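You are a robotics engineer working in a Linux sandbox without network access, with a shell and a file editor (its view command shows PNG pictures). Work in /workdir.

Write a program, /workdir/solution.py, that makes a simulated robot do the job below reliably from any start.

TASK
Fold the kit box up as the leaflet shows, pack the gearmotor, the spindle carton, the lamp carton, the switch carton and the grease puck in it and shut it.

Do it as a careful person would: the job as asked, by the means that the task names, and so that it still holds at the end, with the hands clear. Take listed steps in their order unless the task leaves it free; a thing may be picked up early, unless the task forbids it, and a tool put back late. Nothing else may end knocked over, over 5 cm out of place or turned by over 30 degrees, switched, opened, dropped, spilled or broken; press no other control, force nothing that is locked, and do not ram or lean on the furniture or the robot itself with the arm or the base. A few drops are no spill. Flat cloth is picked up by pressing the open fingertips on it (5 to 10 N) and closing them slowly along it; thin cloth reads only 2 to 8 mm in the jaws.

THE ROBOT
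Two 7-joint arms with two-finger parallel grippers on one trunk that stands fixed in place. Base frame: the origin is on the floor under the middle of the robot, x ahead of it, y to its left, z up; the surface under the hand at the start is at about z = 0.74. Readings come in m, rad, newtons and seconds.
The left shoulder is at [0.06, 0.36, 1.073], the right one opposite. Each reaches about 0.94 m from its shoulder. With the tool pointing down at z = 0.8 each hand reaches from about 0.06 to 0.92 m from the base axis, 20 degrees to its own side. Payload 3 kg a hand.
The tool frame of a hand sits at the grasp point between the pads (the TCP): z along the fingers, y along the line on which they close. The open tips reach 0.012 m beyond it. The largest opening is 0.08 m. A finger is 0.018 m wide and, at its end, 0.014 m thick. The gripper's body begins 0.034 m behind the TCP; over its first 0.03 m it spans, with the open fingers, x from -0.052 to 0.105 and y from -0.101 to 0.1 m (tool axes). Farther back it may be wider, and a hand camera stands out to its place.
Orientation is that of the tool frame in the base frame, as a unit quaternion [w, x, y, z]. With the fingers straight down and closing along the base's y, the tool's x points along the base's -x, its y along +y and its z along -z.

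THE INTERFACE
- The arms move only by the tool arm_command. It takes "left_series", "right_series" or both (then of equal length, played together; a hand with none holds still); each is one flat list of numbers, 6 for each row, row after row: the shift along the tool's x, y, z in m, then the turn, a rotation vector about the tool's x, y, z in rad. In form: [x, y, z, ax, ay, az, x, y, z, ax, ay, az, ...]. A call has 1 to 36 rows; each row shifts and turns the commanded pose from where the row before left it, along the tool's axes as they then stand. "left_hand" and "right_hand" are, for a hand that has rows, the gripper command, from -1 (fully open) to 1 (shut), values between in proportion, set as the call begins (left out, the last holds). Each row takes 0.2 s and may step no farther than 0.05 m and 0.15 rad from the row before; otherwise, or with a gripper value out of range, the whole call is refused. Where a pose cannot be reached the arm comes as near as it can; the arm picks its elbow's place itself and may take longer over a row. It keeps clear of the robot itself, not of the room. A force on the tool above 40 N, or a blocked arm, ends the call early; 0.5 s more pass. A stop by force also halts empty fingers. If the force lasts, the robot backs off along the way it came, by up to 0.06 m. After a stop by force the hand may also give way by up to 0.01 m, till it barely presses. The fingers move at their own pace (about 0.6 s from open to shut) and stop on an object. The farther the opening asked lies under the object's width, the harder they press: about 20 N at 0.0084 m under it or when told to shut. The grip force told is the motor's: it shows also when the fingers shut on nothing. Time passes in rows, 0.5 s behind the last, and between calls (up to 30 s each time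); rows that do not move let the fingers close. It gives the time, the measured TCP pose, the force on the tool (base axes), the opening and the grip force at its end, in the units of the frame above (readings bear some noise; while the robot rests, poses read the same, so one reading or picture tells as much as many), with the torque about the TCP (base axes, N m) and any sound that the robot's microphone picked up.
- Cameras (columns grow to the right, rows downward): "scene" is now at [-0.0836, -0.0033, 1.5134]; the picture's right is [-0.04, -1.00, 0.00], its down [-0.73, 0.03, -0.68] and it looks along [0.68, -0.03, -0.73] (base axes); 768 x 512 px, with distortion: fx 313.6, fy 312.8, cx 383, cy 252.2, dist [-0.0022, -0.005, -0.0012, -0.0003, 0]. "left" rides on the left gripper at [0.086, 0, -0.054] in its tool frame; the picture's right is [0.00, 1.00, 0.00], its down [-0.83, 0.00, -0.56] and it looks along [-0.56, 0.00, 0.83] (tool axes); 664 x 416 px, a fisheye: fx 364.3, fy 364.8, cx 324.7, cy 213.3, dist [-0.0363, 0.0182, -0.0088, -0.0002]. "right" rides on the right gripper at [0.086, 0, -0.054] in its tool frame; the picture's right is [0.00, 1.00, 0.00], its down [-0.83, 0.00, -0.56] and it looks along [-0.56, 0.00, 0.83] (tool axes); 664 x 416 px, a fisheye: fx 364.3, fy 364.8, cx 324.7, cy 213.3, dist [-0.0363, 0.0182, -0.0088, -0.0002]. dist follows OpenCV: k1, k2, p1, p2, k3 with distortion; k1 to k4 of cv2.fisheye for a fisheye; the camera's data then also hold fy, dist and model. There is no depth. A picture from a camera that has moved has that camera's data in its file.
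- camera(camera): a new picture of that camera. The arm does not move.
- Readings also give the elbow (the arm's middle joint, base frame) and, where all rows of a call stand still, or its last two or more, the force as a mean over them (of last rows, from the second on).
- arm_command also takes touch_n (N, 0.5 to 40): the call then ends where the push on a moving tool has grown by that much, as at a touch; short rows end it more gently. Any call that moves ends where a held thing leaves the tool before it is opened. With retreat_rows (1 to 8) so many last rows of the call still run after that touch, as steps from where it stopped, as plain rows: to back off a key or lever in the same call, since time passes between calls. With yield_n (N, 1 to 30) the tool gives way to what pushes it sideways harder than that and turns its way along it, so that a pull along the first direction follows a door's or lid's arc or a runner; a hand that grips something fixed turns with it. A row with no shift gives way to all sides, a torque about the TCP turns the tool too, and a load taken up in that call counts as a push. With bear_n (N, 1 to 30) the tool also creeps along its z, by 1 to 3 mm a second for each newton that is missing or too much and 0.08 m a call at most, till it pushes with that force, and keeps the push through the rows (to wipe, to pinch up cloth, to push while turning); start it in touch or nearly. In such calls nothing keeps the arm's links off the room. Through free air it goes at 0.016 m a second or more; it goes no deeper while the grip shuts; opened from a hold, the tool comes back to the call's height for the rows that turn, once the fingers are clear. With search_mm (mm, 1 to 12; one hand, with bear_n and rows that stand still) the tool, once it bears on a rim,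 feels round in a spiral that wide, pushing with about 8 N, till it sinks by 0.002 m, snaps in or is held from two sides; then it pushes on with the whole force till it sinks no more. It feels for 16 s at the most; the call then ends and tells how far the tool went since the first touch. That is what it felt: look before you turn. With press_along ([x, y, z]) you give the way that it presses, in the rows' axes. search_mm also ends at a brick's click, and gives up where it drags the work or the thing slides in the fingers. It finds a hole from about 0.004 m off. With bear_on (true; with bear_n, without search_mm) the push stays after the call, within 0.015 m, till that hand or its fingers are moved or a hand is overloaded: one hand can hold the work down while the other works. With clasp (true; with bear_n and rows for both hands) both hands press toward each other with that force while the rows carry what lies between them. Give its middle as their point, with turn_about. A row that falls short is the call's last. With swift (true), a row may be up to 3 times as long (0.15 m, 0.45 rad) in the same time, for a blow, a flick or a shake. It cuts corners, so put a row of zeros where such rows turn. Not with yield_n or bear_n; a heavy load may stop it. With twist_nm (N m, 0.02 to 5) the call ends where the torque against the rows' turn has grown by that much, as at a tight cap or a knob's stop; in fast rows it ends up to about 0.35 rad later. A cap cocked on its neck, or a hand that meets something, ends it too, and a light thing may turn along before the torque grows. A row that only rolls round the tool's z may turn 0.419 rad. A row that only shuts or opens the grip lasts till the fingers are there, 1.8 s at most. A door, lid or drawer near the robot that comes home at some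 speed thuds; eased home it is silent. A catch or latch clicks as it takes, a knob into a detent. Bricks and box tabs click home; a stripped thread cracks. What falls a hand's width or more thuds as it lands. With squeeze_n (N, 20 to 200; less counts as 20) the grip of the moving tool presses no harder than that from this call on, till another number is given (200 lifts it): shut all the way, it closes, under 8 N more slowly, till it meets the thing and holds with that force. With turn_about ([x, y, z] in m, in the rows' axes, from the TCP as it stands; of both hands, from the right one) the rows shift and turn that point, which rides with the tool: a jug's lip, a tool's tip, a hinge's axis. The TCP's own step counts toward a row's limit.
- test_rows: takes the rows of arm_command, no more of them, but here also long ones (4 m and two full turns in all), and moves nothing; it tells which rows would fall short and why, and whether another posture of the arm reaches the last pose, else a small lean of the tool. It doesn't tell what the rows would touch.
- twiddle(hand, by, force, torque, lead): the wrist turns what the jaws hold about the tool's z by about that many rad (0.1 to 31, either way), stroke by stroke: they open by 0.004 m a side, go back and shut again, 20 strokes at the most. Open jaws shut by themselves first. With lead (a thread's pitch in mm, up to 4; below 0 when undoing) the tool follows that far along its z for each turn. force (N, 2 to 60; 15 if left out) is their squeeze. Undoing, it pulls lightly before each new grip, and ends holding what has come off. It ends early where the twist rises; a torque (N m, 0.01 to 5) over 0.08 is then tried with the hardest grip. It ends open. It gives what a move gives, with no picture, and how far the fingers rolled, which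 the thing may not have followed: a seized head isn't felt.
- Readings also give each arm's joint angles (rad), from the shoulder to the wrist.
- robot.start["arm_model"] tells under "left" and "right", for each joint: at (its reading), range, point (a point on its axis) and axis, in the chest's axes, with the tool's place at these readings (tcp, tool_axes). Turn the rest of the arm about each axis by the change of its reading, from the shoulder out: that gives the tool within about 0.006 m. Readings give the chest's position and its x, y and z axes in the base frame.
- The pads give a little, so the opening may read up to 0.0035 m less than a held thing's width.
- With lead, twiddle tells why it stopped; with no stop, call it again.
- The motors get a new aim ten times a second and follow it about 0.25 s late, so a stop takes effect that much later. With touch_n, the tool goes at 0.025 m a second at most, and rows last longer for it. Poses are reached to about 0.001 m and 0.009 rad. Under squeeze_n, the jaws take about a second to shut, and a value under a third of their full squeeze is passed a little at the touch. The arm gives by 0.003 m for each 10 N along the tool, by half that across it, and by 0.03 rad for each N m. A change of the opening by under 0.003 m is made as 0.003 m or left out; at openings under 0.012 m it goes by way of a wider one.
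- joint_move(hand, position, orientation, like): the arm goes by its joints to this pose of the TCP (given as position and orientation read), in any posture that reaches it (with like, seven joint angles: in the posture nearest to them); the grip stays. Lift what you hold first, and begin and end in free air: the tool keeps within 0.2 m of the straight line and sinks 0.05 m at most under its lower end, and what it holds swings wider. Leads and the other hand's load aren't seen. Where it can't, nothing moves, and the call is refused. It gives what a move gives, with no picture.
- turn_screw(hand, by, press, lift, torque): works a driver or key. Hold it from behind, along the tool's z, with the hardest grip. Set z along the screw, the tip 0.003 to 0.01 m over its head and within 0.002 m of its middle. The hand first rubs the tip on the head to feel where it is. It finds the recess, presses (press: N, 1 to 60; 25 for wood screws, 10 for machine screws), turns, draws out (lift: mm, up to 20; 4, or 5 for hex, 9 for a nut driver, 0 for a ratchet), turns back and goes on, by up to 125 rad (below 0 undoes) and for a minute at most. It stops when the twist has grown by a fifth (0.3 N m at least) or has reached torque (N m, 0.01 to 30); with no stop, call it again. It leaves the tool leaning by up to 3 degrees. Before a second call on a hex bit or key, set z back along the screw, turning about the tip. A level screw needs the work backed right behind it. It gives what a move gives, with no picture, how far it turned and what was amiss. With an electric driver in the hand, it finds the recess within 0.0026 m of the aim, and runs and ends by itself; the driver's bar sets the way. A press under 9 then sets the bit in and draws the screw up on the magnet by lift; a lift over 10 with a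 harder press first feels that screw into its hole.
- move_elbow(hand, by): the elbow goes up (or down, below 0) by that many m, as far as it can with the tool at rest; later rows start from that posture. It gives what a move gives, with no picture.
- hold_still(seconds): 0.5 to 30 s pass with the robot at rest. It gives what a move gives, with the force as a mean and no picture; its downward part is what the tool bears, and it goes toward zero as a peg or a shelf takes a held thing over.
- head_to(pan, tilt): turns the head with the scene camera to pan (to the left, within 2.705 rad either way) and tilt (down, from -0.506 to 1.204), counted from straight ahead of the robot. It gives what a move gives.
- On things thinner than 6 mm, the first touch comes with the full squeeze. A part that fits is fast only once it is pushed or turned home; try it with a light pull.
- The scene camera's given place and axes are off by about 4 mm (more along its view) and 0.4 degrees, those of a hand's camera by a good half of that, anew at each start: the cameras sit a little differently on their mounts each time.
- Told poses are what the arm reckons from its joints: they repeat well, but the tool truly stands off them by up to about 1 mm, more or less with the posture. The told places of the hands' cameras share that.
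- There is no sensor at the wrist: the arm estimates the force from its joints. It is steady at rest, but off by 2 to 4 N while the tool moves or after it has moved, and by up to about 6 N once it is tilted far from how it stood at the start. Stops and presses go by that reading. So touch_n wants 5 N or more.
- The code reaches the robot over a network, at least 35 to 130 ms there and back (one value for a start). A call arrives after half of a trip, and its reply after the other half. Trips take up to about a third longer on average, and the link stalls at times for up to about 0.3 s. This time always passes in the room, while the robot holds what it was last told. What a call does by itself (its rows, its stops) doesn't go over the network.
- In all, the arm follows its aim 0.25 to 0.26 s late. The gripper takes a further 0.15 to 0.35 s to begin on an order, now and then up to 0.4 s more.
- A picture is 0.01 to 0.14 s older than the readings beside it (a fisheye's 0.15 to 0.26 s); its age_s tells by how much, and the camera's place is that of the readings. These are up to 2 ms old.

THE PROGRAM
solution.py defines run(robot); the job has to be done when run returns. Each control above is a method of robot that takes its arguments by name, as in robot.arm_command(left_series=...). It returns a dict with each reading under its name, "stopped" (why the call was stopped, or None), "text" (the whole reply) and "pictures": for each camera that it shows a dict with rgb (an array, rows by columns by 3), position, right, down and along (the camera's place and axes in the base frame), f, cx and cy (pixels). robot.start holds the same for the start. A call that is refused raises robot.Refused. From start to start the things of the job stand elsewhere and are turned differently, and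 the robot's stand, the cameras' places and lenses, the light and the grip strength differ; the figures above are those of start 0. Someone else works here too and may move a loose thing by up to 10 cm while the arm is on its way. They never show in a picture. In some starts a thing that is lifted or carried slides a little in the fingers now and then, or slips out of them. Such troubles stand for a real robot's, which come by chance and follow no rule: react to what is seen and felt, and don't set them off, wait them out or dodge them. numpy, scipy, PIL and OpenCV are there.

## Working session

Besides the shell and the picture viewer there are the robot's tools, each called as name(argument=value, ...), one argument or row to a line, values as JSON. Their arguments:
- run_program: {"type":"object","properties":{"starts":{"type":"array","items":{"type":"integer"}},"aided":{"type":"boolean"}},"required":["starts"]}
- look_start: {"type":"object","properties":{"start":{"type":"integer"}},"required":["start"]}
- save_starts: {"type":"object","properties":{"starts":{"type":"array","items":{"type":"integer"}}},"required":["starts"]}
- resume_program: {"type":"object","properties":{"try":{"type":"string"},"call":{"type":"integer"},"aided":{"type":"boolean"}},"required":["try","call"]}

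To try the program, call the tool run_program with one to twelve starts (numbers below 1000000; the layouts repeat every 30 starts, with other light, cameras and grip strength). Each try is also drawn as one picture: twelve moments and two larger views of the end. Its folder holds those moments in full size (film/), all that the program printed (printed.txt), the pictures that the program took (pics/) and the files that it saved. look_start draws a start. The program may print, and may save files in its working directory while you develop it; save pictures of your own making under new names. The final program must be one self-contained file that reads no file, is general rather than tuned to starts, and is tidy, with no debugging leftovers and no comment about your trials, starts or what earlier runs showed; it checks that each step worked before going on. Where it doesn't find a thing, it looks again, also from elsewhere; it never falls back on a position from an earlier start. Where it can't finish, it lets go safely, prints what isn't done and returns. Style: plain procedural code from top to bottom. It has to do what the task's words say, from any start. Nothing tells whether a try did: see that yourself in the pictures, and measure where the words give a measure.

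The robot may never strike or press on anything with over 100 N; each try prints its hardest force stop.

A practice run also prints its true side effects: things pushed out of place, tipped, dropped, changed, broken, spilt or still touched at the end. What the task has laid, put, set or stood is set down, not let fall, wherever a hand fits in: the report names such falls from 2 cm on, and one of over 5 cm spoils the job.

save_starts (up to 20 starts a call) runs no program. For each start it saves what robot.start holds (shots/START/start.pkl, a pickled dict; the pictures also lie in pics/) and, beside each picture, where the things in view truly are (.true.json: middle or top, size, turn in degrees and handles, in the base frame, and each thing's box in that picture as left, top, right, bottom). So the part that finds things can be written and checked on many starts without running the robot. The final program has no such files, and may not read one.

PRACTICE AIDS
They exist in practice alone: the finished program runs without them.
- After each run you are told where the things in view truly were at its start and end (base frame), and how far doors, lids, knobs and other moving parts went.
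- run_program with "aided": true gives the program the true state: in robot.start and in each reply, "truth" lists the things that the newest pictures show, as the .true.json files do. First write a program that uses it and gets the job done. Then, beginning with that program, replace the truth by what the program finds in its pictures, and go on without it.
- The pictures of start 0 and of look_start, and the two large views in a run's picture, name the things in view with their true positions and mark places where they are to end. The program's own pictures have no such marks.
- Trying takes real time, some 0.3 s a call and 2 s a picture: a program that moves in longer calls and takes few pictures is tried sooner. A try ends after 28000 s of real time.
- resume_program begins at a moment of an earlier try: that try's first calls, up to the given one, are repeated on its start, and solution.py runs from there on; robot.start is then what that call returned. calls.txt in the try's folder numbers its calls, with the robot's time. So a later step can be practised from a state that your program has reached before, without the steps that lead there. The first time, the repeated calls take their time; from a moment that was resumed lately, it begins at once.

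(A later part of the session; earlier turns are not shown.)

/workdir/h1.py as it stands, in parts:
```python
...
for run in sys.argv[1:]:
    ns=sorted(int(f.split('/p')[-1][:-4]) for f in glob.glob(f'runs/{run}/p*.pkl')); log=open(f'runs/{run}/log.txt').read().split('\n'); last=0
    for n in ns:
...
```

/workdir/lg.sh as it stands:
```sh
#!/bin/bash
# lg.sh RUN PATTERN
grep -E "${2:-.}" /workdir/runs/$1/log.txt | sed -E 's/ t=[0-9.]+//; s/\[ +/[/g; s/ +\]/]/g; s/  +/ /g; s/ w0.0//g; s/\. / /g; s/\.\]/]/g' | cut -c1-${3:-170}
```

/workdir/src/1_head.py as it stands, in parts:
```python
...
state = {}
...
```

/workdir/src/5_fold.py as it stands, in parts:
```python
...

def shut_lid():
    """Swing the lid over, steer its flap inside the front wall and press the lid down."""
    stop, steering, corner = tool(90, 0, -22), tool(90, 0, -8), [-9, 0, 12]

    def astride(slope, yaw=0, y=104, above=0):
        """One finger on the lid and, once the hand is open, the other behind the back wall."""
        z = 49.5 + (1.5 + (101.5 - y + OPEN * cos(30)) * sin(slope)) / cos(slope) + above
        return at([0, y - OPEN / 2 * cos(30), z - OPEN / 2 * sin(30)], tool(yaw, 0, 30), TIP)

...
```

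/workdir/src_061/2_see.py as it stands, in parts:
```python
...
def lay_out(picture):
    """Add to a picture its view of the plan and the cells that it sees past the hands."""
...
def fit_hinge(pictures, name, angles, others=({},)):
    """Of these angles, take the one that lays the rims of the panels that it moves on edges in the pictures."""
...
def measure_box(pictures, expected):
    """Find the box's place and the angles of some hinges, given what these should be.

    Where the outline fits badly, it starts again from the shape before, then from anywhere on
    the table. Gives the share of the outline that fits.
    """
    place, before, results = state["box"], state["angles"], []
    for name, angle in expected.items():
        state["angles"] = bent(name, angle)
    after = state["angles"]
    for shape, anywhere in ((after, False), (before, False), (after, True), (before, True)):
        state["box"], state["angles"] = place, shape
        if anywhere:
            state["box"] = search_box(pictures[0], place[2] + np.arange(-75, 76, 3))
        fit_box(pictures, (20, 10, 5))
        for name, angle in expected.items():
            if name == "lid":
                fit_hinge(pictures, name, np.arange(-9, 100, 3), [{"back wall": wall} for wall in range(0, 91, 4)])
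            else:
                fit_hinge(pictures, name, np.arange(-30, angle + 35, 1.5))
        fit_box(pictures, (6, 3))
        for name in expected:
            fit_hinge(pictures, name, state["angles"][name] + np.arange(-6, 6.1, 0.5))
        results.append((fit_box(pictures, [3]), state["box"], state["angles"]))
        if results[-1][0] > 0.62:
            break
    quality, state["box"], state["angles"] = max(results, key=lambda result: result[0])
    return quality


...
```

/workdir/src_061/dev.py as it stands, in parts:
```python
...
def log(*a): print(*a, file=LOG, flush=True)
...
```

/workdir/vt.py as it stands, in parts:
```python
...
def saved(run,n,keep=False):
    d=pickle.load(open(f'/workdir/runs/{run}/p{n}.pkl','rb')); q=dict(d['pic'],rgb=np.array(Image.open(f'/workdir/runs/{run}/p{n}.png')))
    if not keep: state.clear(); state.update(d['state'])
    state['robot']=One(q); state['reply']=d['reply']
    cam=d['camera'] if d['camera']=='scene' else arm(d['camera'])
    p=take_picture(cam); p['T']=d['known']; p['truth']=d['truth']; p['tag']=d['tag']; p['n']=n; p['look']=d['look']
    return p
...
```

run_program(
  starts=[18,6,26,2,25,10],
  aided=true,
)

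```text
start 18: the program ran to its end; ended at 781 s after 363 calls; force stops 1, the hardest at 40 N; side effects: none; picture: runs/062_start18/film.png
truly, at the start (base frame, m): kit box middle [0.641, -0.073, 0.741], turned 12.0 degrees; gearmotor middle [0.655, 0.422, 0.756], turned -25.0 degrees; kit box inside top [0.641, -0.072, 0.743], turned 12.0 degrees; spindle carton middle [0.581, -0.417, 0.757], turned -36.0 degrees; lamp carton middle [0.936, -0.29, 0.756], turned -91.0 degrees; switch carton middle [0.839, -0.357, 0.751], turned 134.0 degrees; grease puck middle [0.8, 0.424, 0.755], turned 74.0 degrees; kit box lid flap middle [0.568, 0.281, 0.741], turned to 0.0 degrees (shut 90.0, open 0.0); kit box lid middle [0.591, 0.168, 0.741], turned to 0.0 degrees (shut 90.0, open 0.0); kit box left lid wing middle [0.482, 0.148, 0.741], turned to 0.0 degrees (shut 90.0, open 0.0); kit box right lid wing middle [0.699, 0.194, 0.741], turned to 0.0 degrees (shut 90.0, open 0.0); kit box back wall middle [0.616, 0.05, 0.741], turned to -0.0 degrees (shut 90.0, open 0.0); kit box left back ear middle [0.498, 0.025, 0.741], turned to 0.0 degrees (shut 90.0, open 0.0); kit box right back ear middle [0.734, 0.074, 0.741], turned to 0.0 degrees (shut 90.0, open 0.0); kit box left side middle [0.523, -0.098, 0.741], turned to 0.0 degrees (shut 90.0, open 0.0); kit box right side middle [0.759, -0.049, 0.741], turned to 0.0 degrees (shut 90.0, open 0.0)
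truly, at the end (base frame, m): kit box wall top middle [0.584, -0.208, 0.79], turned to 88.4 degrees (shut 90.0, open 0.0); kit box front wall middle [0.584, -0.211, 0.766], turned to 89.4 degrees (shut 90.0, open 0.0); kit box inner wall middle [0.584, -0.204, 0.766], turned to 90.7 degrees (shut 90.0, open 0.0); kit box lid flap middle [0.584, -0.2, 0.767], turned to 86.2 degrees (shut 90.0, open 0.0); kit box left side middle [0.486, -0.11, 0.766], turned to 89.7 degrees (shut 90.0, open 0.0)
truly, parts that move: kit box lid flap turns from 90 (shut) to 0 (open) degrees: 0 at the start, 0 to 122.8 on the way, 86.2 at the end; kit box lid turns from 90 (shut) to 0 (open) degrees: 0 at the start, 0 to 93.5 on the way, 93.5 at the end; kit box left lid wing turns from 90 (shut) to 0 (open) degrees: 0 at the start, -0.2 to 167.3 on the way, 94 at the end; kit box right lid wing turns from 90 (shut) to 0 (open) degrees: 0 at the start, 0 to 172 on the way, 97 at the end; kit box back wall turns from 90 (shut) to 0 (open) degrees: -0 at the start, -0.1 to 90.5 on the way, 87.5 at the end; kit box left back ear turns from 90 (shut) to 0 (open) degrees: 0 at the start, -27.9 to 172 on the way, 89.4 at the end; kit box right back ear turns from 90 (shut) to 0 (open) degrees: 0 at the start, -32.8 to 170 on the way, 89.5 at the end; kit box left side turns from 90 (shut) to 0 (open) degrees: 0 at the start, -1.8 to 146.7 on the way, 89.7 at the end
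The box is folded, packed and shut.

start 6: the program ran to its end; ended at 702 s after 344 calls; force stops 1, the hardest at 40 N; side effects: none; picture: runs/062_start6/film.png
truly, at the start (base frame, m): kit box middle [0.5, -0.148, 0.741], turned 14.0 degrees; gearmotor middle [0.454, 0.359, 0.756], turned -20.0 degrees; kit box inside top [0.5, -0.147, 0.743], turned 14.0 degrees; spindle carton middle [0.338, -0.429, 0.757], turned -20.0 degrees; lamp carton middle [0.443, -0.455, 0.756], turned 1.0 degrees; switch carton middle [0.65, -0.511, 0.751], turned 99.0 degrees; grease puck middle [0.549, 0.367, 0.755], turned -164.0 degrees; kit box inner wall middle [0.544, -0.323, 0.741], turned to 0.0 degrees (shut 90.0, open 0.0); kit box wall top middle [0.537, -0.297, 0.741], turned to -0.0 degrees (shut 90.0, open 0.0); kit box front wall middle [0.531, -0.27, 0.741], turned to -0.0 degrees (shut 90.0, open 0.0); kit box right front ear middle [0.648, -0.243, 0.741], turned to -0.0 degrees (shut 90.0, open 0.0); leaflet middle [0.785, -0.204, 0.873], turned -96.0 degrees; kit box left front ear middle [0.414, -0.301, 0.741], turned to -0.0 degrees (shut 90.0, open 0.0); kit box right lid wing middle [0.547, 0.121, 0.741], turned to 0.0 degrees (shut 90.0, open 0.0); kit box right back ear middle [0.586, 0.002, 0.741], turned to 0.0 degrees (shut 90.0, open 0.0); kit box right side middle [0.617, -0.119, 0.741], turned to 0.0 degrees (shut 90.0, open 0.0)
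truly, at the end (base frame, m): kit box middle [0.47, -0.419, 0.741], turned 12.0 degrees; gearmotor middle [0.443, -0.061, 0.756], turned -89.0 degrees; kit box inside top [0.469, -0.417, 0.743], turned 12.0 degrees; spindle carton middle [0.328, -0.438, 0.757], turned -28.0 degrees; lamp carton middle [0.434, -0.549, 0.756], turned 12.0 degrees; switch carton middle [0.65, -0.511, 0.751], turned 99.0 degrees; grease puck middle [0.656, 0.442, 0.755], turned -164.0 degrees; kit box wall top middle [0.49, -0.515, 0.79], turned to 88.3 degrees (shut 90.0, open 0.0); kit box left side middle [0.376, -0.439, 0.766], turned to 91.4 degrees (shut 90.0, open 0.0); kit box inner wall middle [0.49, -0.512, 0.766], turned to 90.8 degrees (shut 90.0, open 0.0); kit box front wall middle [0.491, -0.519, 0.766], turned to 89.4 degrees (shut 90.0, open 0.0); kit box left back ear middle [0.381, -0.336, 0.765], turned to 87.1 degrees (shut 90.0, open 0.0); kit box right side middle [0.564, -0.399, 0.766], turned to 89.1 degrees (shut 90.0, open 0.0); kit box right back ear middle [0.517, -0.308, 0.766], turned to 88.7 degrees (shut 90.0, open 0.0); kit box left lid wing middle [0.334, -0.218, 0.825], turned to 96.1 degrees (shut 90.0, open 0.0); kit box back wall middle [0.444, -0.299, 0.753], turned to 27.7 degrees (shut 90.0, open 0.0)
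truly, parts that move: kit box inner wall turns from 90 (shut) to 0 (open) degrees: 0 at the start, 0 to 108.8 on the way, 90.8 at the end; kit box wall top turns from 90 (shut) to 0 (open) degrees: -0 at the start, -0.1 to 96.7 on the way, 88.3 at the end; kit box front wall turns from 90 (shut) to 0 (open) degrees: -0 at the start, -0 to 90 on the way, 89.4 at the end; kit box right front ear turns from 90 (shut) to 0 (open) degrees: -0 at the start, -32 to 167.9 on the way, 89.6 at the end; kit box left front ear turns from 90 (shut) to 0 (open) degrees: -0 at the start, -27.9 to 171.9 on the way, 89.6 at the end; kit box right lid wing turns from 90 (shut) to 0 (open) degrees: 0 at the start, 0 to 172 on the way, 97.3 at the end; kit box right back ear turns from 90 (shut) to 0 (open) degrees: 0 at the start, -32 to 169.1 on the way, 88.7 at the end; kit box right side turns from 90 (shut) to 0 (open) degrees: 0 at the start, 0 to 147.8 on the way, 89.1 at the end
Stopped because the spindle carton could not be gripped. Not done: packing the spindle carton, packing the lamp carton, packing the switch carton, packing the grease puck, shutting the box.

start 26: the program ran to its end; ended at 841 s after 391 calls; force stops 5, the hardest at 40 N; side effects: none; picture: runs/062_start26/film.png
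truly, at the start (base frame, m): kit box middle [0.505, -0.073, 0.741], turned 11.0 degrees; gearmotor middle [0.406, 0.353, 0.756], turned -148.0 degrees; kit box inside top [0.505, -0.071, 0.743], turned 11.0 degrees; spindle carton middle [0.352, -0.31, 0.757], turned -11.0 degrees; lamp carton middle [0.451, -0.342, 0.756], turned -112.0 degrees; switch carton middle [0.393, -0.444, 0.751], turned -110.0 degrees; grease puck middle [0.32, 0.389, 0.755], turned -149.0 degrees; kit box inner wall middle [0.54, -0.249, 0.741], turned to 0.0 degrees (shut 90.0, open 0.0); kit box wall top middle [0.534, -0.223, 0.741], turned to 0.0 degrees (shut 90.0, open 0.0); kit box front wall middle [0.529, -0.196, 0.741], turned to -0.0 degrees (shut 90.0, open 0.0); kit box left front ear middle [0.411, -0.221, 0.741], turned to -0.0 degrees (shut 90.0, open 0.0); kit box right lid wing middle [0.566, 0.194, 0.741], turned to 0.0 degrees (shut 90.0, open 0.0); kit box lid middle [0.457, 0.169, 0.741], turned to 0.0 degrees (shut 90.0, open 0.0); kit box right back ear middle [0.599, 0.074, 0.741], turned to 0.0 degrees (shut 90.0, open 0.0); kit box right front ear middle [0.648, -0.174, 0.741], turned to -0.0 degrees (shut 90.0, open 0.0); kit box lid flap middle [0.435, 0.283, 0.741], turned to 0.0 degrees (shut 90.0, open 0.0)
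truly, at the end (base frame, m): kit box wall top middle [0.497, -0.209, 0.79], turned to 88.4 degrees (shut 90.0, open 0.0); kit box front wall middle [0.497, -0.212, 0.766], turned to 89.4 degrees (shut 90.0, open 0.0); kit box inner wall middle [0.497, -0.205, 0.766], turned to 90.7 degrees (shut 90.0, open 0.0); kit box lid middle [0.498, -0.103, 0.787], turned to 93.7 degrees (shut 90.0, open 0.0)
truly, parts that move: kit box inner wall turns from 90 (shut) to 0 (open) degrees: 0 at the start, 0 to 108.3 on the way, 90.7 at the end; kit box wall top turns from 90 (shut) to 0 (open) degrees: 0 at the start, -0.1 to 96.9 on the way, 88.4 at the end; kit box front wall turns from 90 (shut) to 0 (open) degrees: -0 at the start, -0 to 90.4 on the way, 89.4 at the end; kit box left front ear turns from 90 (shut) to 0 (open) degrees: -0 at the start, -27.5 to 170.5 on the way, 89.6 at the end; kit box right lid wing turns from 90 (shut) to 0 (open) degrees: 0 at the start, 0 to 172 on the way, 97.2 at the end; kit box lid turns from 90 (shut) to 0 (open) degrees: 0 at the start, 0 to 93.7 on the way, 93.7 at the end; kit box right back ear turns from 90 (shut) to 0 (open) degrees: 0 at the start, -46.7 to 167.8 on the way, 89.5 at the end; kit box right front ear turns from 90 (shut) to 0 (open) degrees: -0 at the start, -46.8 to 162.9 on the way, 89.6 at the end
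The box is folded, packed and shut.

start 2: the program ran to its end; ended at 763 s after 376 calls; force stops 3, the hardest at 40 N; side effects: none; picture: runs/062_start2/film.png
truly, at the start (base frame, m): kit box middle [0.596, 0.163, 0.741], turned 165.0 degrees; gearmotor middle [0.781, 0.442, 0.756], turned 65.0 degrees; kit box inside top [0.595, 0.161, 0.743], turned 165.0 degrees; spindle carton middle [0.659, -0.345, 0.757], turned 154.0 degrees; lamp carton middle [0.752, -0.276, 0.756], turned 41.0 degrees; switch carton middle [0.527, -0.392, 0.751], turned -168.0 degrees; grease puck middle [0.619, 0.452, 0.755], turned 121.0 degrees; kit box front wall middle [0.629, 0.284, 0.741], turned to -0.0 degrees (shut 90.0, open 0.0); kit box wall top middle [0.636, 0.311, 0.741], turned to -0.0 degrees (shut 90.0, open 0.0); kit box right front ear middle [0.513, 0.318, 0.741], turned to -0.0 degrees (shut 90.0, open 0.0); kit box inner wall middle [0.643, 0.337, 0.741], turned to 0.0 degrees (shut 90.0, open 0.0); kit box right side middle [0.479, 0.195, 0.741], turned to 0.0 degrees (shut 90.0, open 0.0); kit box left front ear middle [0.746, 0.254, 0.741], turned to -0.0 degrees (shut 90.0, open 0.0); kit box left lid wing middle [0.637, -0.107, 0.741], turned to 0.0 degrees (shut 90.0, open 0.0); kit box lid flap middle [0.5, -0.186, 0.741], turned to 0.0 degrees (shut 90.0, open 0.0); kit box left side middle [0.712, 0.131, 0.741], turned to 0.0 degrees (shut 90.0, open 0.0)
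truly, at the end (base frame, m): kit box middle [0.567, 0.113, 0.741], turned -180.0 degrees; kit box wall top middle [0.567, 0.212, 0.79], turned to 88.5 degrees (shut 90.0, open 0.0); kit box front wall middle [0.567, 0.215, 0.766], turned to 89.4 degrees (shut 90.0, open 0.0); kit box inner wall middle [0.567, 0.208, 0.766], turned to 90.7 degrees (shut 90.0, open 0.0); kit box lid flap middle [0.567, 0.203, 0.766], turned to 86.2 degrees (shut 90.0, open 0.0); kit box right side middle [0.47, 0.113, 0.766], turned to 89.5 degrees (shut 90.0, open 0.0); kit box right lid wing middle [0.477, 0.109, 0.769], turned to 95.4 degrees (shut 90.0, open 0.0)
truly, parts that move: kit box front wall turns from 90 (shut) to 0 (open) degrees: -0 at the start, -0 to 90.1 on the way, 89.4 at the end; kit box wall top turns from 90 (shut) to 0 (open) degrees: -0 at the start, -0.1 to 97.1 on the way, 88.5 at the end; kit box right front ear turns from 90 (shut) to 0 (open) degrees: -0 at the start, -27.3 to 169.7 on the way, 89.6 at the end; kit box inner wall turns from 90 (shut) to 0 (open) degrees: 0 at the start, 0 to 108.9 on the way, 90.7 at the end; kit box right side turns from 90 (shut) to 0 (open) degrees: 0 at the start, 0 to 146.1 on the way, 89.5 at the end; kit box left front ear turns from 90 (shut) to 0 (open) degrees: -0 at the start, -36.6 to 166.8 on the way, 89.6 at the end; kit box left lid wing turns from 90 (shut) to 0 (open) degrees: 0 at the start, 0 to 172 on the way, 96.7 at the end; kit box lid flap turns from 90 (shut) to 0 (open) degrees: 0 at the start, 0 to 123.3 on the way, 86.2 at the end
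The box is folded, packed and shut.

start 25: the program ran to its end; ended at 837 s after 407 calls; force stops 3, the hardest at 40 N; side effects: none; picture: runs/062_start25/film.png
truly, at the start (base frame, m): kit box middle [0.693, 0.053, 0.741], turned 180.0 degrees; gearmotor middle [0.468, 0.292, 0.756], turned -91.0 degrees; kit box inside top [0.693, 0.052, 0.743], turned 180.0 degrees; spindle carton middle [0.449, -0.322, 0.757], turned 46.0 degrees; lamp carton middle [0.559, -0.359, 0.756], turned 97.0 degrees; switch carton middle [0.454, -0.501, 0.751], turned -120.0 degrees; grease puck middle [0.551, 0.336, 0.755], turned -110.0 degrees; kit box right front ear middle [0.572, 0.181, 0.741], turned to -0.0 degrees (shut 90.0, open 0.0); kit box right side middle [0.572, 0.054, 0.741], turned to 0.0 degrees (shut 90.0, open 0.0); kit box front wall middle [0.693, 0.179, 0.741], turned to -0.0 degrees (shut 90.0, open 0.0); kit box wall top middle [0.693, 0.207, 0.741], turned to -0.0 degrees (shut 90.0, open 0.0); kit box inner wall middle [0.693, 0.234, 0.741], turned to 0.0 degrees (shut 90.0, open 0.0); kit box right back ear middle [0.572, -0.072, 0.741], turned to 0.0 degrees (shut 90.0, open 0.0); kit box right lid wing middle [0.582, -0.196, 0.741], turned to 0.0 degrees (shut 90.0, open 0.0); kit box back wall middle [0.692, -0.072, 0.741], turned to -0.0 degrees (shut 90.0, open 0.0); kit box lid flap middle [0.692, -0.309, 0.741], turned to 0.0 degrees (shut 90.0, open 0.0)
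truly, at the end (base frame, m): kit box wall top middle [0.569, 0.244, 0.79], turned to 88.7 degrees (shut 90.0, open 0.0); kit box front wall middle [0.569, 0.248, 0.766], turned to 89.4 degrees (shut 90.0, open 0.0); kit box inner wall middle [0.569, 0.241, 0.766], turned to 90.5 degrees (shut 90.0, open 0.0); kit box lid flap middle [0.569, 0.236, 0.766], turned to 86.2 degrees (shut 90.0, open 0.0); kit box right side middle [0.472, 0.146, 0.766], turned to 89.6 degrees (shut 90.0, open 0.0); kit box right lid wing middle [0.478, 0.142, 0.769], turned to 95.9 degrees (shut 90.0, open 0.0); kit box lid middle [0.568, 0.139, 0.788], turned to 93.5 degrees (shut 90.0, open 0.0)
truly, parts that move: kit box right front ear turns from 90 (shut) to 0 (open) degrees: -0 at the start, -30 to 172 on the way, 89.6 at the end; kit box right side turns from 90 (shut) to 0 (open) degrees: 0 at the start, 0 to 147.3 on the way, 89.6 at the end; kit box front wall turns from 90 (shut) to 0 (open) degrees: -0 at the start, -0.1 to 90.4 on the way, 89.4 at the end; kit box wall top turns from 90 (shut) to 0 (open) degrees: -0 at the start, -0 to 97 on the way, 88.7 at the end; kit box inner wall turns from 90 (shut) to 0 (open) degrees: 0 at the start, 0 to 109.1 on the way, 90.5 at the end; kit box right back ear turns from 90 (shut) to 0 (open) degrees: 0 at the start, -29.9 to 172 on the way, 89.4 at the end; kit box right lid wing turns from 90 (shut) to 0 (open) degrees: 0 at the start, 0 to 171.5 on the way, 95.9 at the end; kit box back wall turns from 90 (shut) to 0 (open) degrees: -0 at the start, -0.1 to 90.5 on the way, 87.5 at the end
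The box is folded, packed and shut.

start 10: the program ran to its end; ended at 812 s after 399 calls; force stops 8, the hardest at 40 N; side effects: none; picture: runs/062_start10/film.png
truly, at the start (base frame, m): kit box middle [0.565, -0.005, 0.741], turned 42.0 degrees; gearmotor middle [0.667, 0.472, 0.756], turned 174.0 degrees; kit box inside top [0.564, -0.004, 0.743], turned 42.0 degrees; spindle carton middle [0.484, -0.301, 0.757], turned -146.0 degrees; lamp carton middle [0.56, -0.418, 0.756], turned -168.0 degrees; switch carton middle [0.733, -0.444, 0.751], turned 91.0 degrees; grease puck middle [0.685, 0.284, 0.755], turned -35.0 degrees; kit box right back ear middle [0.571, 0.168, 0.741], turned to 0.0 degrees (shut 90.0, open 0.0); kit box left front ear middle [0.561, -0.181, 0.741], turned to 0.0 degrees (shut 90.0, open 0.0); kit box right side middle [0.655, 0.076, 0.741], turned to -0.0 degrees (shut 90.0, open 0.0); kit box right lid wing middle [0.48, 0.254, 0.741], turned to 0.0 degrees (shut 90.0, open 0.0); kit box left side middle [0.476, -0.086, 0.741], turned to 0.0 degrees (shut 90.0, open 0.0); kit box back wall middle [0.481, 0.088, 0.741], turned to -0.0 degrees (shut 90.0, open 0.0); kit box lid middle [0.4, 0.177, 0.741], turned to -0.0 degrees (shut 90.0, open 0.0); kit box front wall middle [0.65, -0.098, 0.741], turned to -0.0 degrees (shut 90.0, open 0.0); kit box wall top middle [0.668, -0.119, 0.741], turned to -0.0 degrees (shut 90.0, open 0.0)
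truly, at the end (base frame, m): kit box middle [0.559, -0.111, 0.741], turned 0.0 degrees; kit box wall top middle [0.558, -0.21, 0.79], turned to 88.9 degrees (shut 90.0, open 0.0); kit box front wall middle [0.558, -0.213, 0.766], turned to 89.4 degrees (shut 90.0, open 0.0); kit box inner wall middle [0.559, -0.206, 0.766], turned to 90.2 degrees (shut 90.0, open 0.0); kit box lid flap middle [0.559, -0.202, 0.767], turned to 86.2 degrees (shut 90.0, open 0.0); kit box left side middle [0.462, -0.111, 0.766], turned to 89.7 degrees (shut 90.0, open 0.0); kit box left lid wing middle [0.469, -0.107, 0.769], turned to 96.4 degrees (shut 90.0, open 0.0)
truly, parts that move: kit box right back ear turns from 90 (shut) to 0 (open) degrees: 0 at the start, -34.2 to 168.2 on the way, 89.5 at the end; kit box left front ear turns from 90 (shut) to 0 (open) degrees: 0 at the start, -31.4 to 172 on the way, 89.6 at the end; kit box right side turns from 90 (shut) to 0 (open) degrees: -0 at the start, -0 to 148.4 on the way, 89.4 at the end; kit box right lid wing turns from 90 (shut) to 0 (open) degrees: 0 at the start, 0 to 172 on the way, 97.3 at the end; kit box left side turns from 90 (shut) to 0 (open) degrees: 0 at the start, 0 to 147.7 on the way, 89.7 at the end; kit box back wall turns from 90 (shut) to 0 (open) degrees: -0 at the start, -0.1 to 90.5 on the way, 87.5 at the end; kit box lid turns from 90 (shut) to 0 (open) degrees: -0 at the start, -0.1 to 93.5 on the way, 93.5 at the end; kit box front wall turns from 90 (shut) to 0 (open) degrees: -0 at the start, -0.1 to 90.4 on the way, 89.4 at the end
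The box is folded, packed and shut.
```

```bash
cd /workdir && ./lg.sh 062_start6 . 190 | sed -n '/raise_back_wall/,$p' | head -64; ./lg.sh 062_start25 'BOX' | tail -5
```

```text
[256] raise_back_wall:1263 l:[-0.3 361.9 54.9] F[-1 -4 0] w35.9 r:[-0.3 -52.4 21.7] F[0 0 0] 
[257] raise_back_wall:1264 l:[0.4 352 27.2] F[0 -1 0] w35.9 r:[-0 -52.7 15.4] F[-7 -2 23] 
[258] raise_back_wall:1265 l:[-0 352.4 27.2] F[0 -1 0] w2.7 g22 
[259] raise_back_wall:1266 l:[-0.2 333.6 104.6] F[-1 1 -1] w2.7 g22 
[260] raise_back_wall:1266 l:[-0.2 341.6 82.8] F[0 0 -1] w2.7 g22 
[261] raise_back_wall:1267 l:[-0 348.8 126.4] F[-1 -2 -1] w43.9 
[262] raise_back_wall:1268 l:[-0.1 403.5 23.1] F[1 -4 -1] 
[263] raise_back_wall:1269 l:[-0.3 120.7 108.4] F[0 -2 -2] 
[264] raise_back_wall:1269 l:[0 111.3 109.7] F[1 -1 -1] 
[265] raise_back_wall:1270 l:[0.6 344 124.1] F[-1 -4 -1] 
[266] raise_back_wall:1271 r:[-0.8 -52.6 95.1] F[0 -2 0] 
[267] inspect:1359 l:[1.5 338 234.6] F[0 -2 -1] r:[-0.1 -171.1 235.2] F[0 0 0] 
[268] inspect:1359 l:[1 338.7 234.6] F[0 -1 0] w80.1 r:[-0.1 -171.1 235.2] F[0 0 0] w80.1 
[269] pic scene TRUE bw=90 nbe=90
BOX q0.57 [480.9 -109.1 -0.1] err [-1.1 -2.1 -0.1] bw=88/90 lid=87/-1
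[272] park:811 r:[-31.2 -310.5 351] F[0 -2 0] w80.1 
[273] pick_up:869 l:[152.6 655 94.3] F[-2 -2 0] w74.0 
[274] pic left TRUE bw=30 nbe=88
PART gearmo left True miss 0.3 [635.5 546.2 -18.9] err [-0.5 -0.8 -0.9]
[275] pick_up:878 l:[155.4 655.2 64.3] F[0 -2 0] w74.0 
[276] pick_up:879 l:[155.1 655.7 18.7] F[-2 -3 0] w74.0 
[278] pick_up:880 l:[155 656.2 18.7] F[0 -2 0] w49.0 g18 
[279] carry:782 l:[-38.3 46.8 100.7] F[-1 -1 0] w49.0 g17 
[280] set_down:900 l:[-37.8 47 59.6] F[-1 0 -2] w49.0 g17 
[281] set_down:901 l:[-37.5 47.1 18.9] F[0 -1 -3] w49.0 g17 
[282] set_down:906 l:[-37.4 47.1 18.9] F[-1 -2 -2] w58.0 
[283] set_down:909 l:[-38.2 47.3 94.4] F[-1 -1 -1] w58.0 
[284] pic left TRUE bw=35
PART gearmo left True miss 0.6 [443.8 -59.5 90] err [0.8 1.5 -1]
[285] park:811 l:[-31.2 528.9 350.3] F[1 -2 -3] w80.1 
[286] park:812 joint_move l:[-31.9 528.8 349.7] F[1 -1 0] w80.1 q[-0.05 -0.49 -0.09 2.51 -0.05 1.11 -1.68] from [0.32 -0.54 -0.42 2.5 -0.24 1.14 -1.52] 
[287] pick_up:869 r:[-142.9 -319.6 99.5] F[2 0 0] w80.1 
[288] pic right TRUE bw=30
PART spindl right True miss 0.8 [327.9 -437.6 151.7] err [-0.1 0.4 0.7]
[289] pick_up:878 r:[-153.6 -328.3 70.3] F[1 -1 1] w80.1 
[290] pick_up:879 r:[-153.5 -328.6 62.7] F[1 -1 1] w80.1 STOP stopped in row 3 (right hand): the force on the tool changed by as much as was asked; the commanded 
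[291] pick_up:886 r:[-153.4 -328.6 62.8] F[0 -1 -1] w80.1 
[292] pick_up:887 r:[-152.6 -328.7 98.8] F[0 -1 0] w80.1 
[293] pick_up:869 r:[-152.6 -328.3 98.9] F[1 1 -1] w80.1 
PART spindl right True miss 1.1 [327.3 -438.5 61.2] err [-0.7 -0.5 -0.8]
[295] pick_up:878 r:[-152.5 -328.8 69.3] F[0 2 -1] w80.1 
[296] pick_up:879 r:[-152.3 -329 63.7] F[1 3 2] w79.9 STOP stopped in row 3 (right hand): the force on the tool changed by as much as was asked; the commanded 
[297] pick_up:886 r:[-152.3 -329 63.8] F[1 3 1] w79.9 
[298] pick_up:887 r:[-153.5 -330.3 97.9] F[2 2 -1] w80.1 
[299] pick_up:869 r:[-153.9 -330.4 98.5] F[0 -1 0] w80.1 
PART spindl right True miss 0.9 [327.7 -437.8 61.4] err [-0.3 0.2 -0.6]
[301] pick_up:878 r:[-152.6 -328.9 68.8] F[0 0 0] w80.1 
[302] pick_up:879 r:[-152.9 -329 47.2] F[0 -2 0] w80.1 STOP stopped in row 6 (right hand): the force on the tool changed by as much as was asked; the commanded 
[303] pick_up:886 r:[-152.8 -328.9 47.3] F[0 -2 0] w79.9 
[304] pick_up:887 r:[-153.1 -329.1 98.6] F[1 0 -1] w80.1 
[305] pick_up:869 r:[-152.8 -328.8 99.1] F[2 2 0] w80.1 
[306] pic right TRUE ns=91
PART spindl right True miss 1.1 [327.1 -438.4 61.4] err [-0.9 -0.4 -0.6]
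[307] pick_up:878 r:[-153.6 -329.3 69] F[0 2 0] w80.1 
[308] pick_up:879 r:[-153.2 -329.9 57.9] F[1 2 -1] w80.1 STOP stopped in row 4 (right hand): the force on the tool changed by as much as was asked; the commanded 
[309] pick_up:886 r:[-153.3 -329.8 58.1] F[1 2 -1] w80.1 
[310] pick_up:887 r:[-153.6 -329.3 99] F[2 2 -3] w80.1 
[311] pick_up:869 r:[-153.1 -329.6 99.3] F[0 -2 0] w80.1 
[312] pic right TRUE bw=28
PART spindl right True miss 0.9 [327.5 -437.8 151.7] err [-0.5 0.2 -0.3]
[313] pick_up:878 r:[-152.2 -328.7 69.5] F[0 -2 -1] w80.1 
[314] pick_up:879 r:[-152.2 -328.9 47.1] F[1 0 2] w80.1 STOP stopped in row 6 (right hand): the force on the tool changed by as much as was asked; the commanded 
[315] pick_up:886 r:[-152.2 -328.9 47.2] F[1 0 2] w80.1 
[316] pick_up:887 r:[-153.4 -328.6 98.4] F[1 -2 -1] w80.1 
BOX q0.84 [561.5 -109.8 -0.4] err [-1.5 -1.8 -0.4] 
BOX q0.81 [566.7 -112 0.5] err [-1.3 -3 -0.5] flap=62/64
BOX q0.78 [569.8 -146.3 0.2] err [-1.2 -2.3 -0.8] bw=16/27 lid=15/3
BOX q0.74 [569.9 -146.1 0.2] err [-1.1 -2.1 -0.8] 
BOX q0.64 [569.5 -146.9 0.1] err [1.5 -0.9 0.1] bw=88/88 lid=94/94
```

View /workdir/runs/062_start6/film.png

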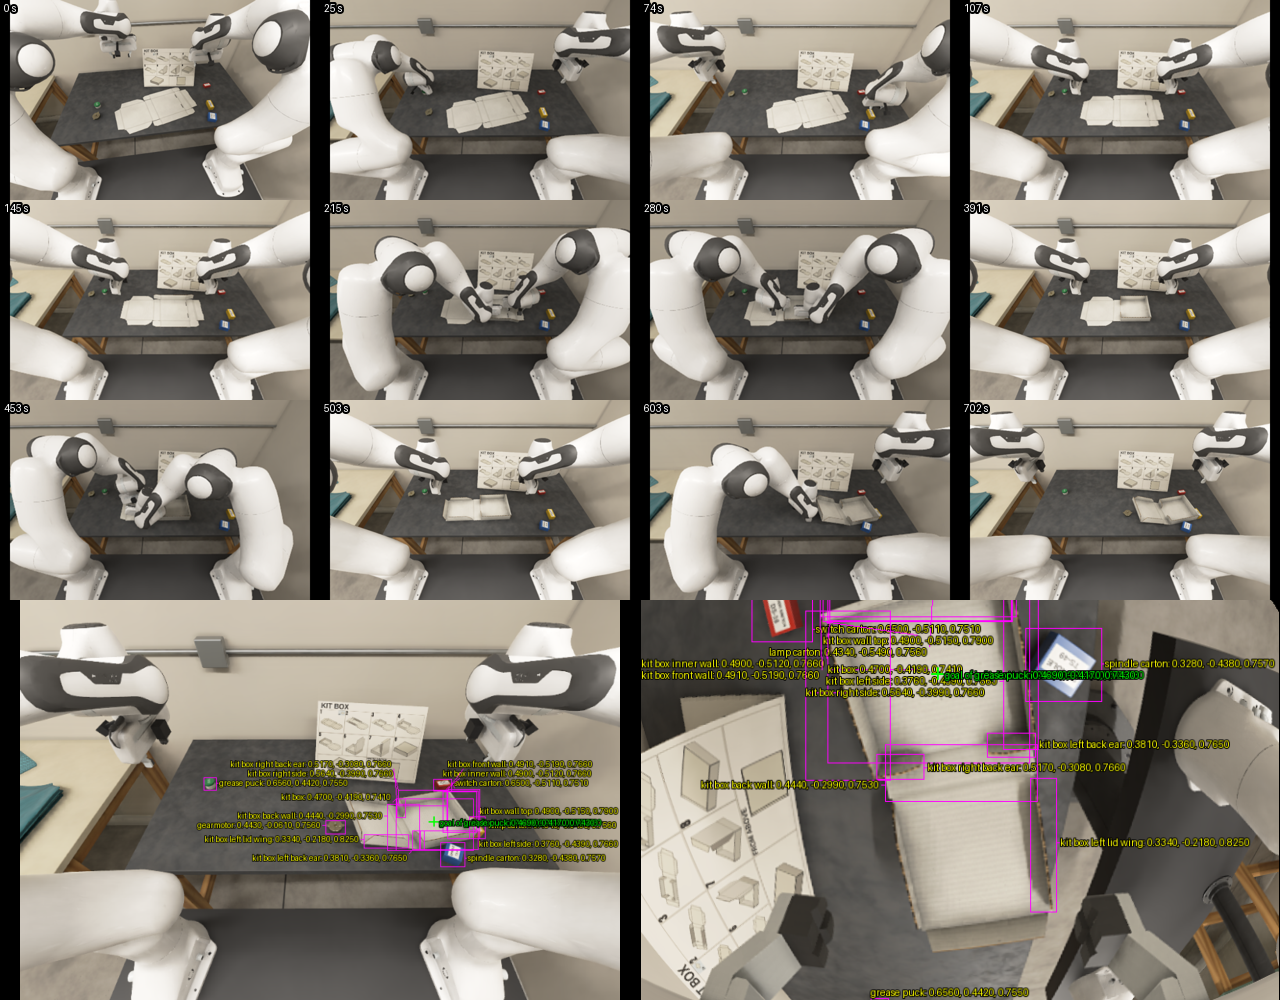

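```bash
cd /workdir && python3 - <<'E'
s=open('src/2_see.py').read()
old='''                fit_hinge(pictures, name, np.arange(-9, 100, 3), [{"back wall": wall} for wall in range(0, 91, 4)])
            else:
                fit_hinge(pictures, name, np.arange(-30, angle + 35, 1.5))
'''
new='''                lids, walls = np.arange(-9, 100, 3), np.arange(0, 91, 3)
                fit_hinge(pictures, name, lids[abs(lids - angle) < (60 if anywhere else 15)],
                          [{"back wall": wall} for wall in walls[abs(walls - shape["back wall"]) < (90 if anywhere else 25)]])
            elif name != "back wall":
                fit_hinge(pictures, name, np.arange(-30, angle + 35, 1.5))
'''
assert old in s
s=s.replace(old,new).replace('shape["back wall"]','expected["back wall"]')
open('src/2_see.py','w').write(s)
E
cat > h2.py <<'E'
"""lid steps on saved inspections"""
import sys,time; from vt import *
for run in sys.argv[1:]:
    ns=sorted(int(f.split('/p')[-1][:-4]) for f in glob.glob(f'runs/{run}/p*.pkl')); log=open(f'runs/{run}/log.txt').read().split('\n'); last=0; out=run
    for n in ns:
        p=saved(run,n)
        if not(p['tag'].startswith('inspect') and p['camera']=='scene'): continue
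        tags=' '.join(l.split()[1] for l in log if l.startswith('[') and last<int(l[1:l.index(']')])<n); last=n
        if 'raise_back' not in tags and 'shut_lid' not in tags: continue
        P=[lay_out(p)]+[lay_out(saved(run,n+k,True)) for k in(1,2)]; box,ang=state['box'],state['angles']
        for e in ({'back wall':26,'lid':1},{'back wall':88,'lid':93}):
            state['box'],state['angles']=box,ang; q=measure_box(P,e); out+=f" | {'shut' if 'shut_lid' in tags else 'open'} as {e['lid']}: q{q:.2f} {state['angles']['back wall']:.0f},{state['angles']['lid']:.0f}"
    print(out,flush=True)
E
(python3 h2.py 061_start{3,4,5,14} 062_start18 >/tmp/o0 & python3 h2.py 062_start{6,26,2,25,10} > /tmp/o1; wait); cat /tmp/o0 /tmp/o1
```

```text
061_start3 | open as 1: q0.80 24,3 | open as 93: q0.57 90,84 | shut as 1: q0.43 38,14 | shut as 93: q0.71 88,90
061_start4 | open as 1: q0.76 21,12 | open as 93: q0.58 92,84 | shut as 1: q0.45 39,21 | shut as 93: q0.71 88,91
061_start5 | open as 1: q0.70 24,6 | open as 93: q0.51 92,84 | shut as 1: q0.46 39,21 | shut as 93: q0.74 88,90
061_start14 | open as 1: q0.80 21,12 | open as 93: q0.61 6,39 | shut as 1: q0.40 38,14 | shut as 93: q0.69 88,90
062_start18 | open as 1: q0.81 27,6 | open as 93: q0.58 91,84 | shut as 1: q0.47 39,14 | shut as 93: q0.79 90,90
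062_start6 | open as 1: q0.74 21,9 | open as 93: q0.56 91,84
062_start26 | open as 1: q0.75 30,0 | open as 93: q0.56 90,84 | shut as 1: q0.44 40,21 | shut as 93: q0.73 88,90
062_start2 | open as 1: q0.68 21,9 | open as 93: q0.57 92,84 | shut as 1: q0.42 33,15 | shut as 93: q0.68 86,94
062_start25 | open as 1: q0.79 21,9 | open as 93: q0.56 91,84 | shut as 1: q0.35 33,12 | shut as 93: q0.65 86,91
062_start10 | open as 1: q0.75 21,12 | open as 93: q0.53 90,84 | shut as 1: q0.44 39,21 | shut as 93: q0.73 88,90
```

```bash
cd /workdir && ./lg.sh 062_start25 raise_back 160; for r in 18 26 2 10; do ./lg.sh 062_start$r 'BOX' | tail -4 | head -2 | cut -c1-70; done; ./lg.sh 062_start18 'pull_|PART lamp' 150
```

```text
[285] raise_back_wall:1263 l:[-0.4 361.8 55] F[0 0 0] w36.4 r:[-0.1 -52.8 21.9] F[-1 0 0] 
[286] raise_back_wall:1264 l:[-0.7 351.5 27.8] F[1 0 0] w36.4 r:[0.1 -52.6 15.5] F[-9 -3 23] 
[287] raise_back_wall:1265 l:[-0.1 353.7 27.4] F[1 5 -1] w2.5 g40 
[288] raise_back_wall:1266 l:[0.1 334.4 105.1] F[0 4 4] w2.5 g40 
[289] raise_back_wall:1266 l:[0 342.9 82.5] F[1 3 0] w2.5 g41 
[290] raise_back_wall:1267 l:[-0.2 349.2 126] F[0 1 -2] w44.0 
[291] raise_back_wall:1268 l:[-0.6 403.7 23.3] F[1 -2 -3] 
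[292] raise_back_wall:1269 l:[0.7 121.7 108.2] F[2 5 -2] 
[293] raise_back_wall:1269 l:[0.9 117.4 109.1] F[2 -2 -3] STOP stopped in row 1 (left hand): the force on the tool passed its limit at 40 N (the readings are fr
[294] raise_back_wall:1269 l:[0.7 111.3 110.6] F[2 0 -3] r:[2 -52.6 15.6] F[1 -3 20] 
[295] raise_back_wall:1270 l:[0.8 344.8 123.5] F[0 -1 -4] 
[296] raise_back_wall:1271 r:[-0.9 -51.5 95.6] F[1 1 -2] 
BOX q0.86 [584.5 -109.8 -0] err [-1.5 -1.8 -0] 
BOX q0.62 [586.6 -110.7 -0] err [-0.4 -3.7 -0] bw=20/88 lid=24/3
BOX q0.83 [499.2 -110.1 -0.3] err [-0.8 -1.1 -0.3] 
BOX q0.76 [500.1 -110.2 -0.3] err [-0.9 -1.2 -0.3] bw=28/89 lid=4/1
BOX q0.84 [566.3 -112 0.6] err [-0.7 0 -0.4] flap=62/64
BOX q0.71 [568.3 -112.7 0] err [-0.7 0.3 0] bw=28/91 lid=0/0
BOX q0.49 [562.5 -111.5 -0.6] err [-1.5 -3.5 -0.6] bw=4/90 lid=42/4
BOX q0.84 [562 -110.1 -0.5] err [-2 -2.1 -0.5] bw=28/90 lid=3/4
PART lamp c scene True miss 1.5 [936.7 -291 88.4] err [0.7 -1 -0.6]
[272] pull_nearer:843 r:[361.8 -183.2 73.8] F[1 0 0] 
[273] pull_nearer:844 r:[360.9 -182.9 50.5] F[1 -1 1] STOP stopped in row 9 (right hand): the force on the tool changed by as much as was asked; the c
[274] pull_nearer:846 r:[271.5 -140.7 46.7] F[3 0 -1] 
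[275] pull_nearer:847 r:[271.5 -140.7 76.5] F[1 0 -2] 
PART lamp c scene True miss 1.7 [920.6 -279.6 93.2] err [0.6 -1.6 3.2]
[279] pull_nearer:843 r:[343.5 -155.8 68.5] F[1 3 -1] 
[280] pull_nearer:844 r:[344.1 -156.1 48.7] F[0 0 -1] STOP stopped in row 9 (right hand): the force on the tool changed by as much as was asked; the c
[281] pull_nearer:846 r:[301.9 -246.6 46.3] F[1 0 -1] 
[282] pull_nearer:847 r:[301.7 -246.8 76.1] F[1 1 -2] 
PART lamp c scene True miss 1.5 [908.3 -320.8 93] err [-0.7 -1.8 -0]
PART lamp c right True miss 0.5 [909.5 -321.8 93.7] err [0.5 -2.8 0.7]
PART lamp c right True miss 0.6 [792.9 -458.4 93.6] err [0.9 -3.4 0.6]
PART lamp c right True miss 0.8 [792.2 -458.2 93.5] err [0.2 -3.2 0.5]
PART lamp c right True miss 0.6 [633.6 -152.6 90.5] err [0.6 -1.6 0.5]
PART lamp c scene False miss 3.8
PART lamp c left False miss 3.8
PART lamp c right False miss 3.8
```

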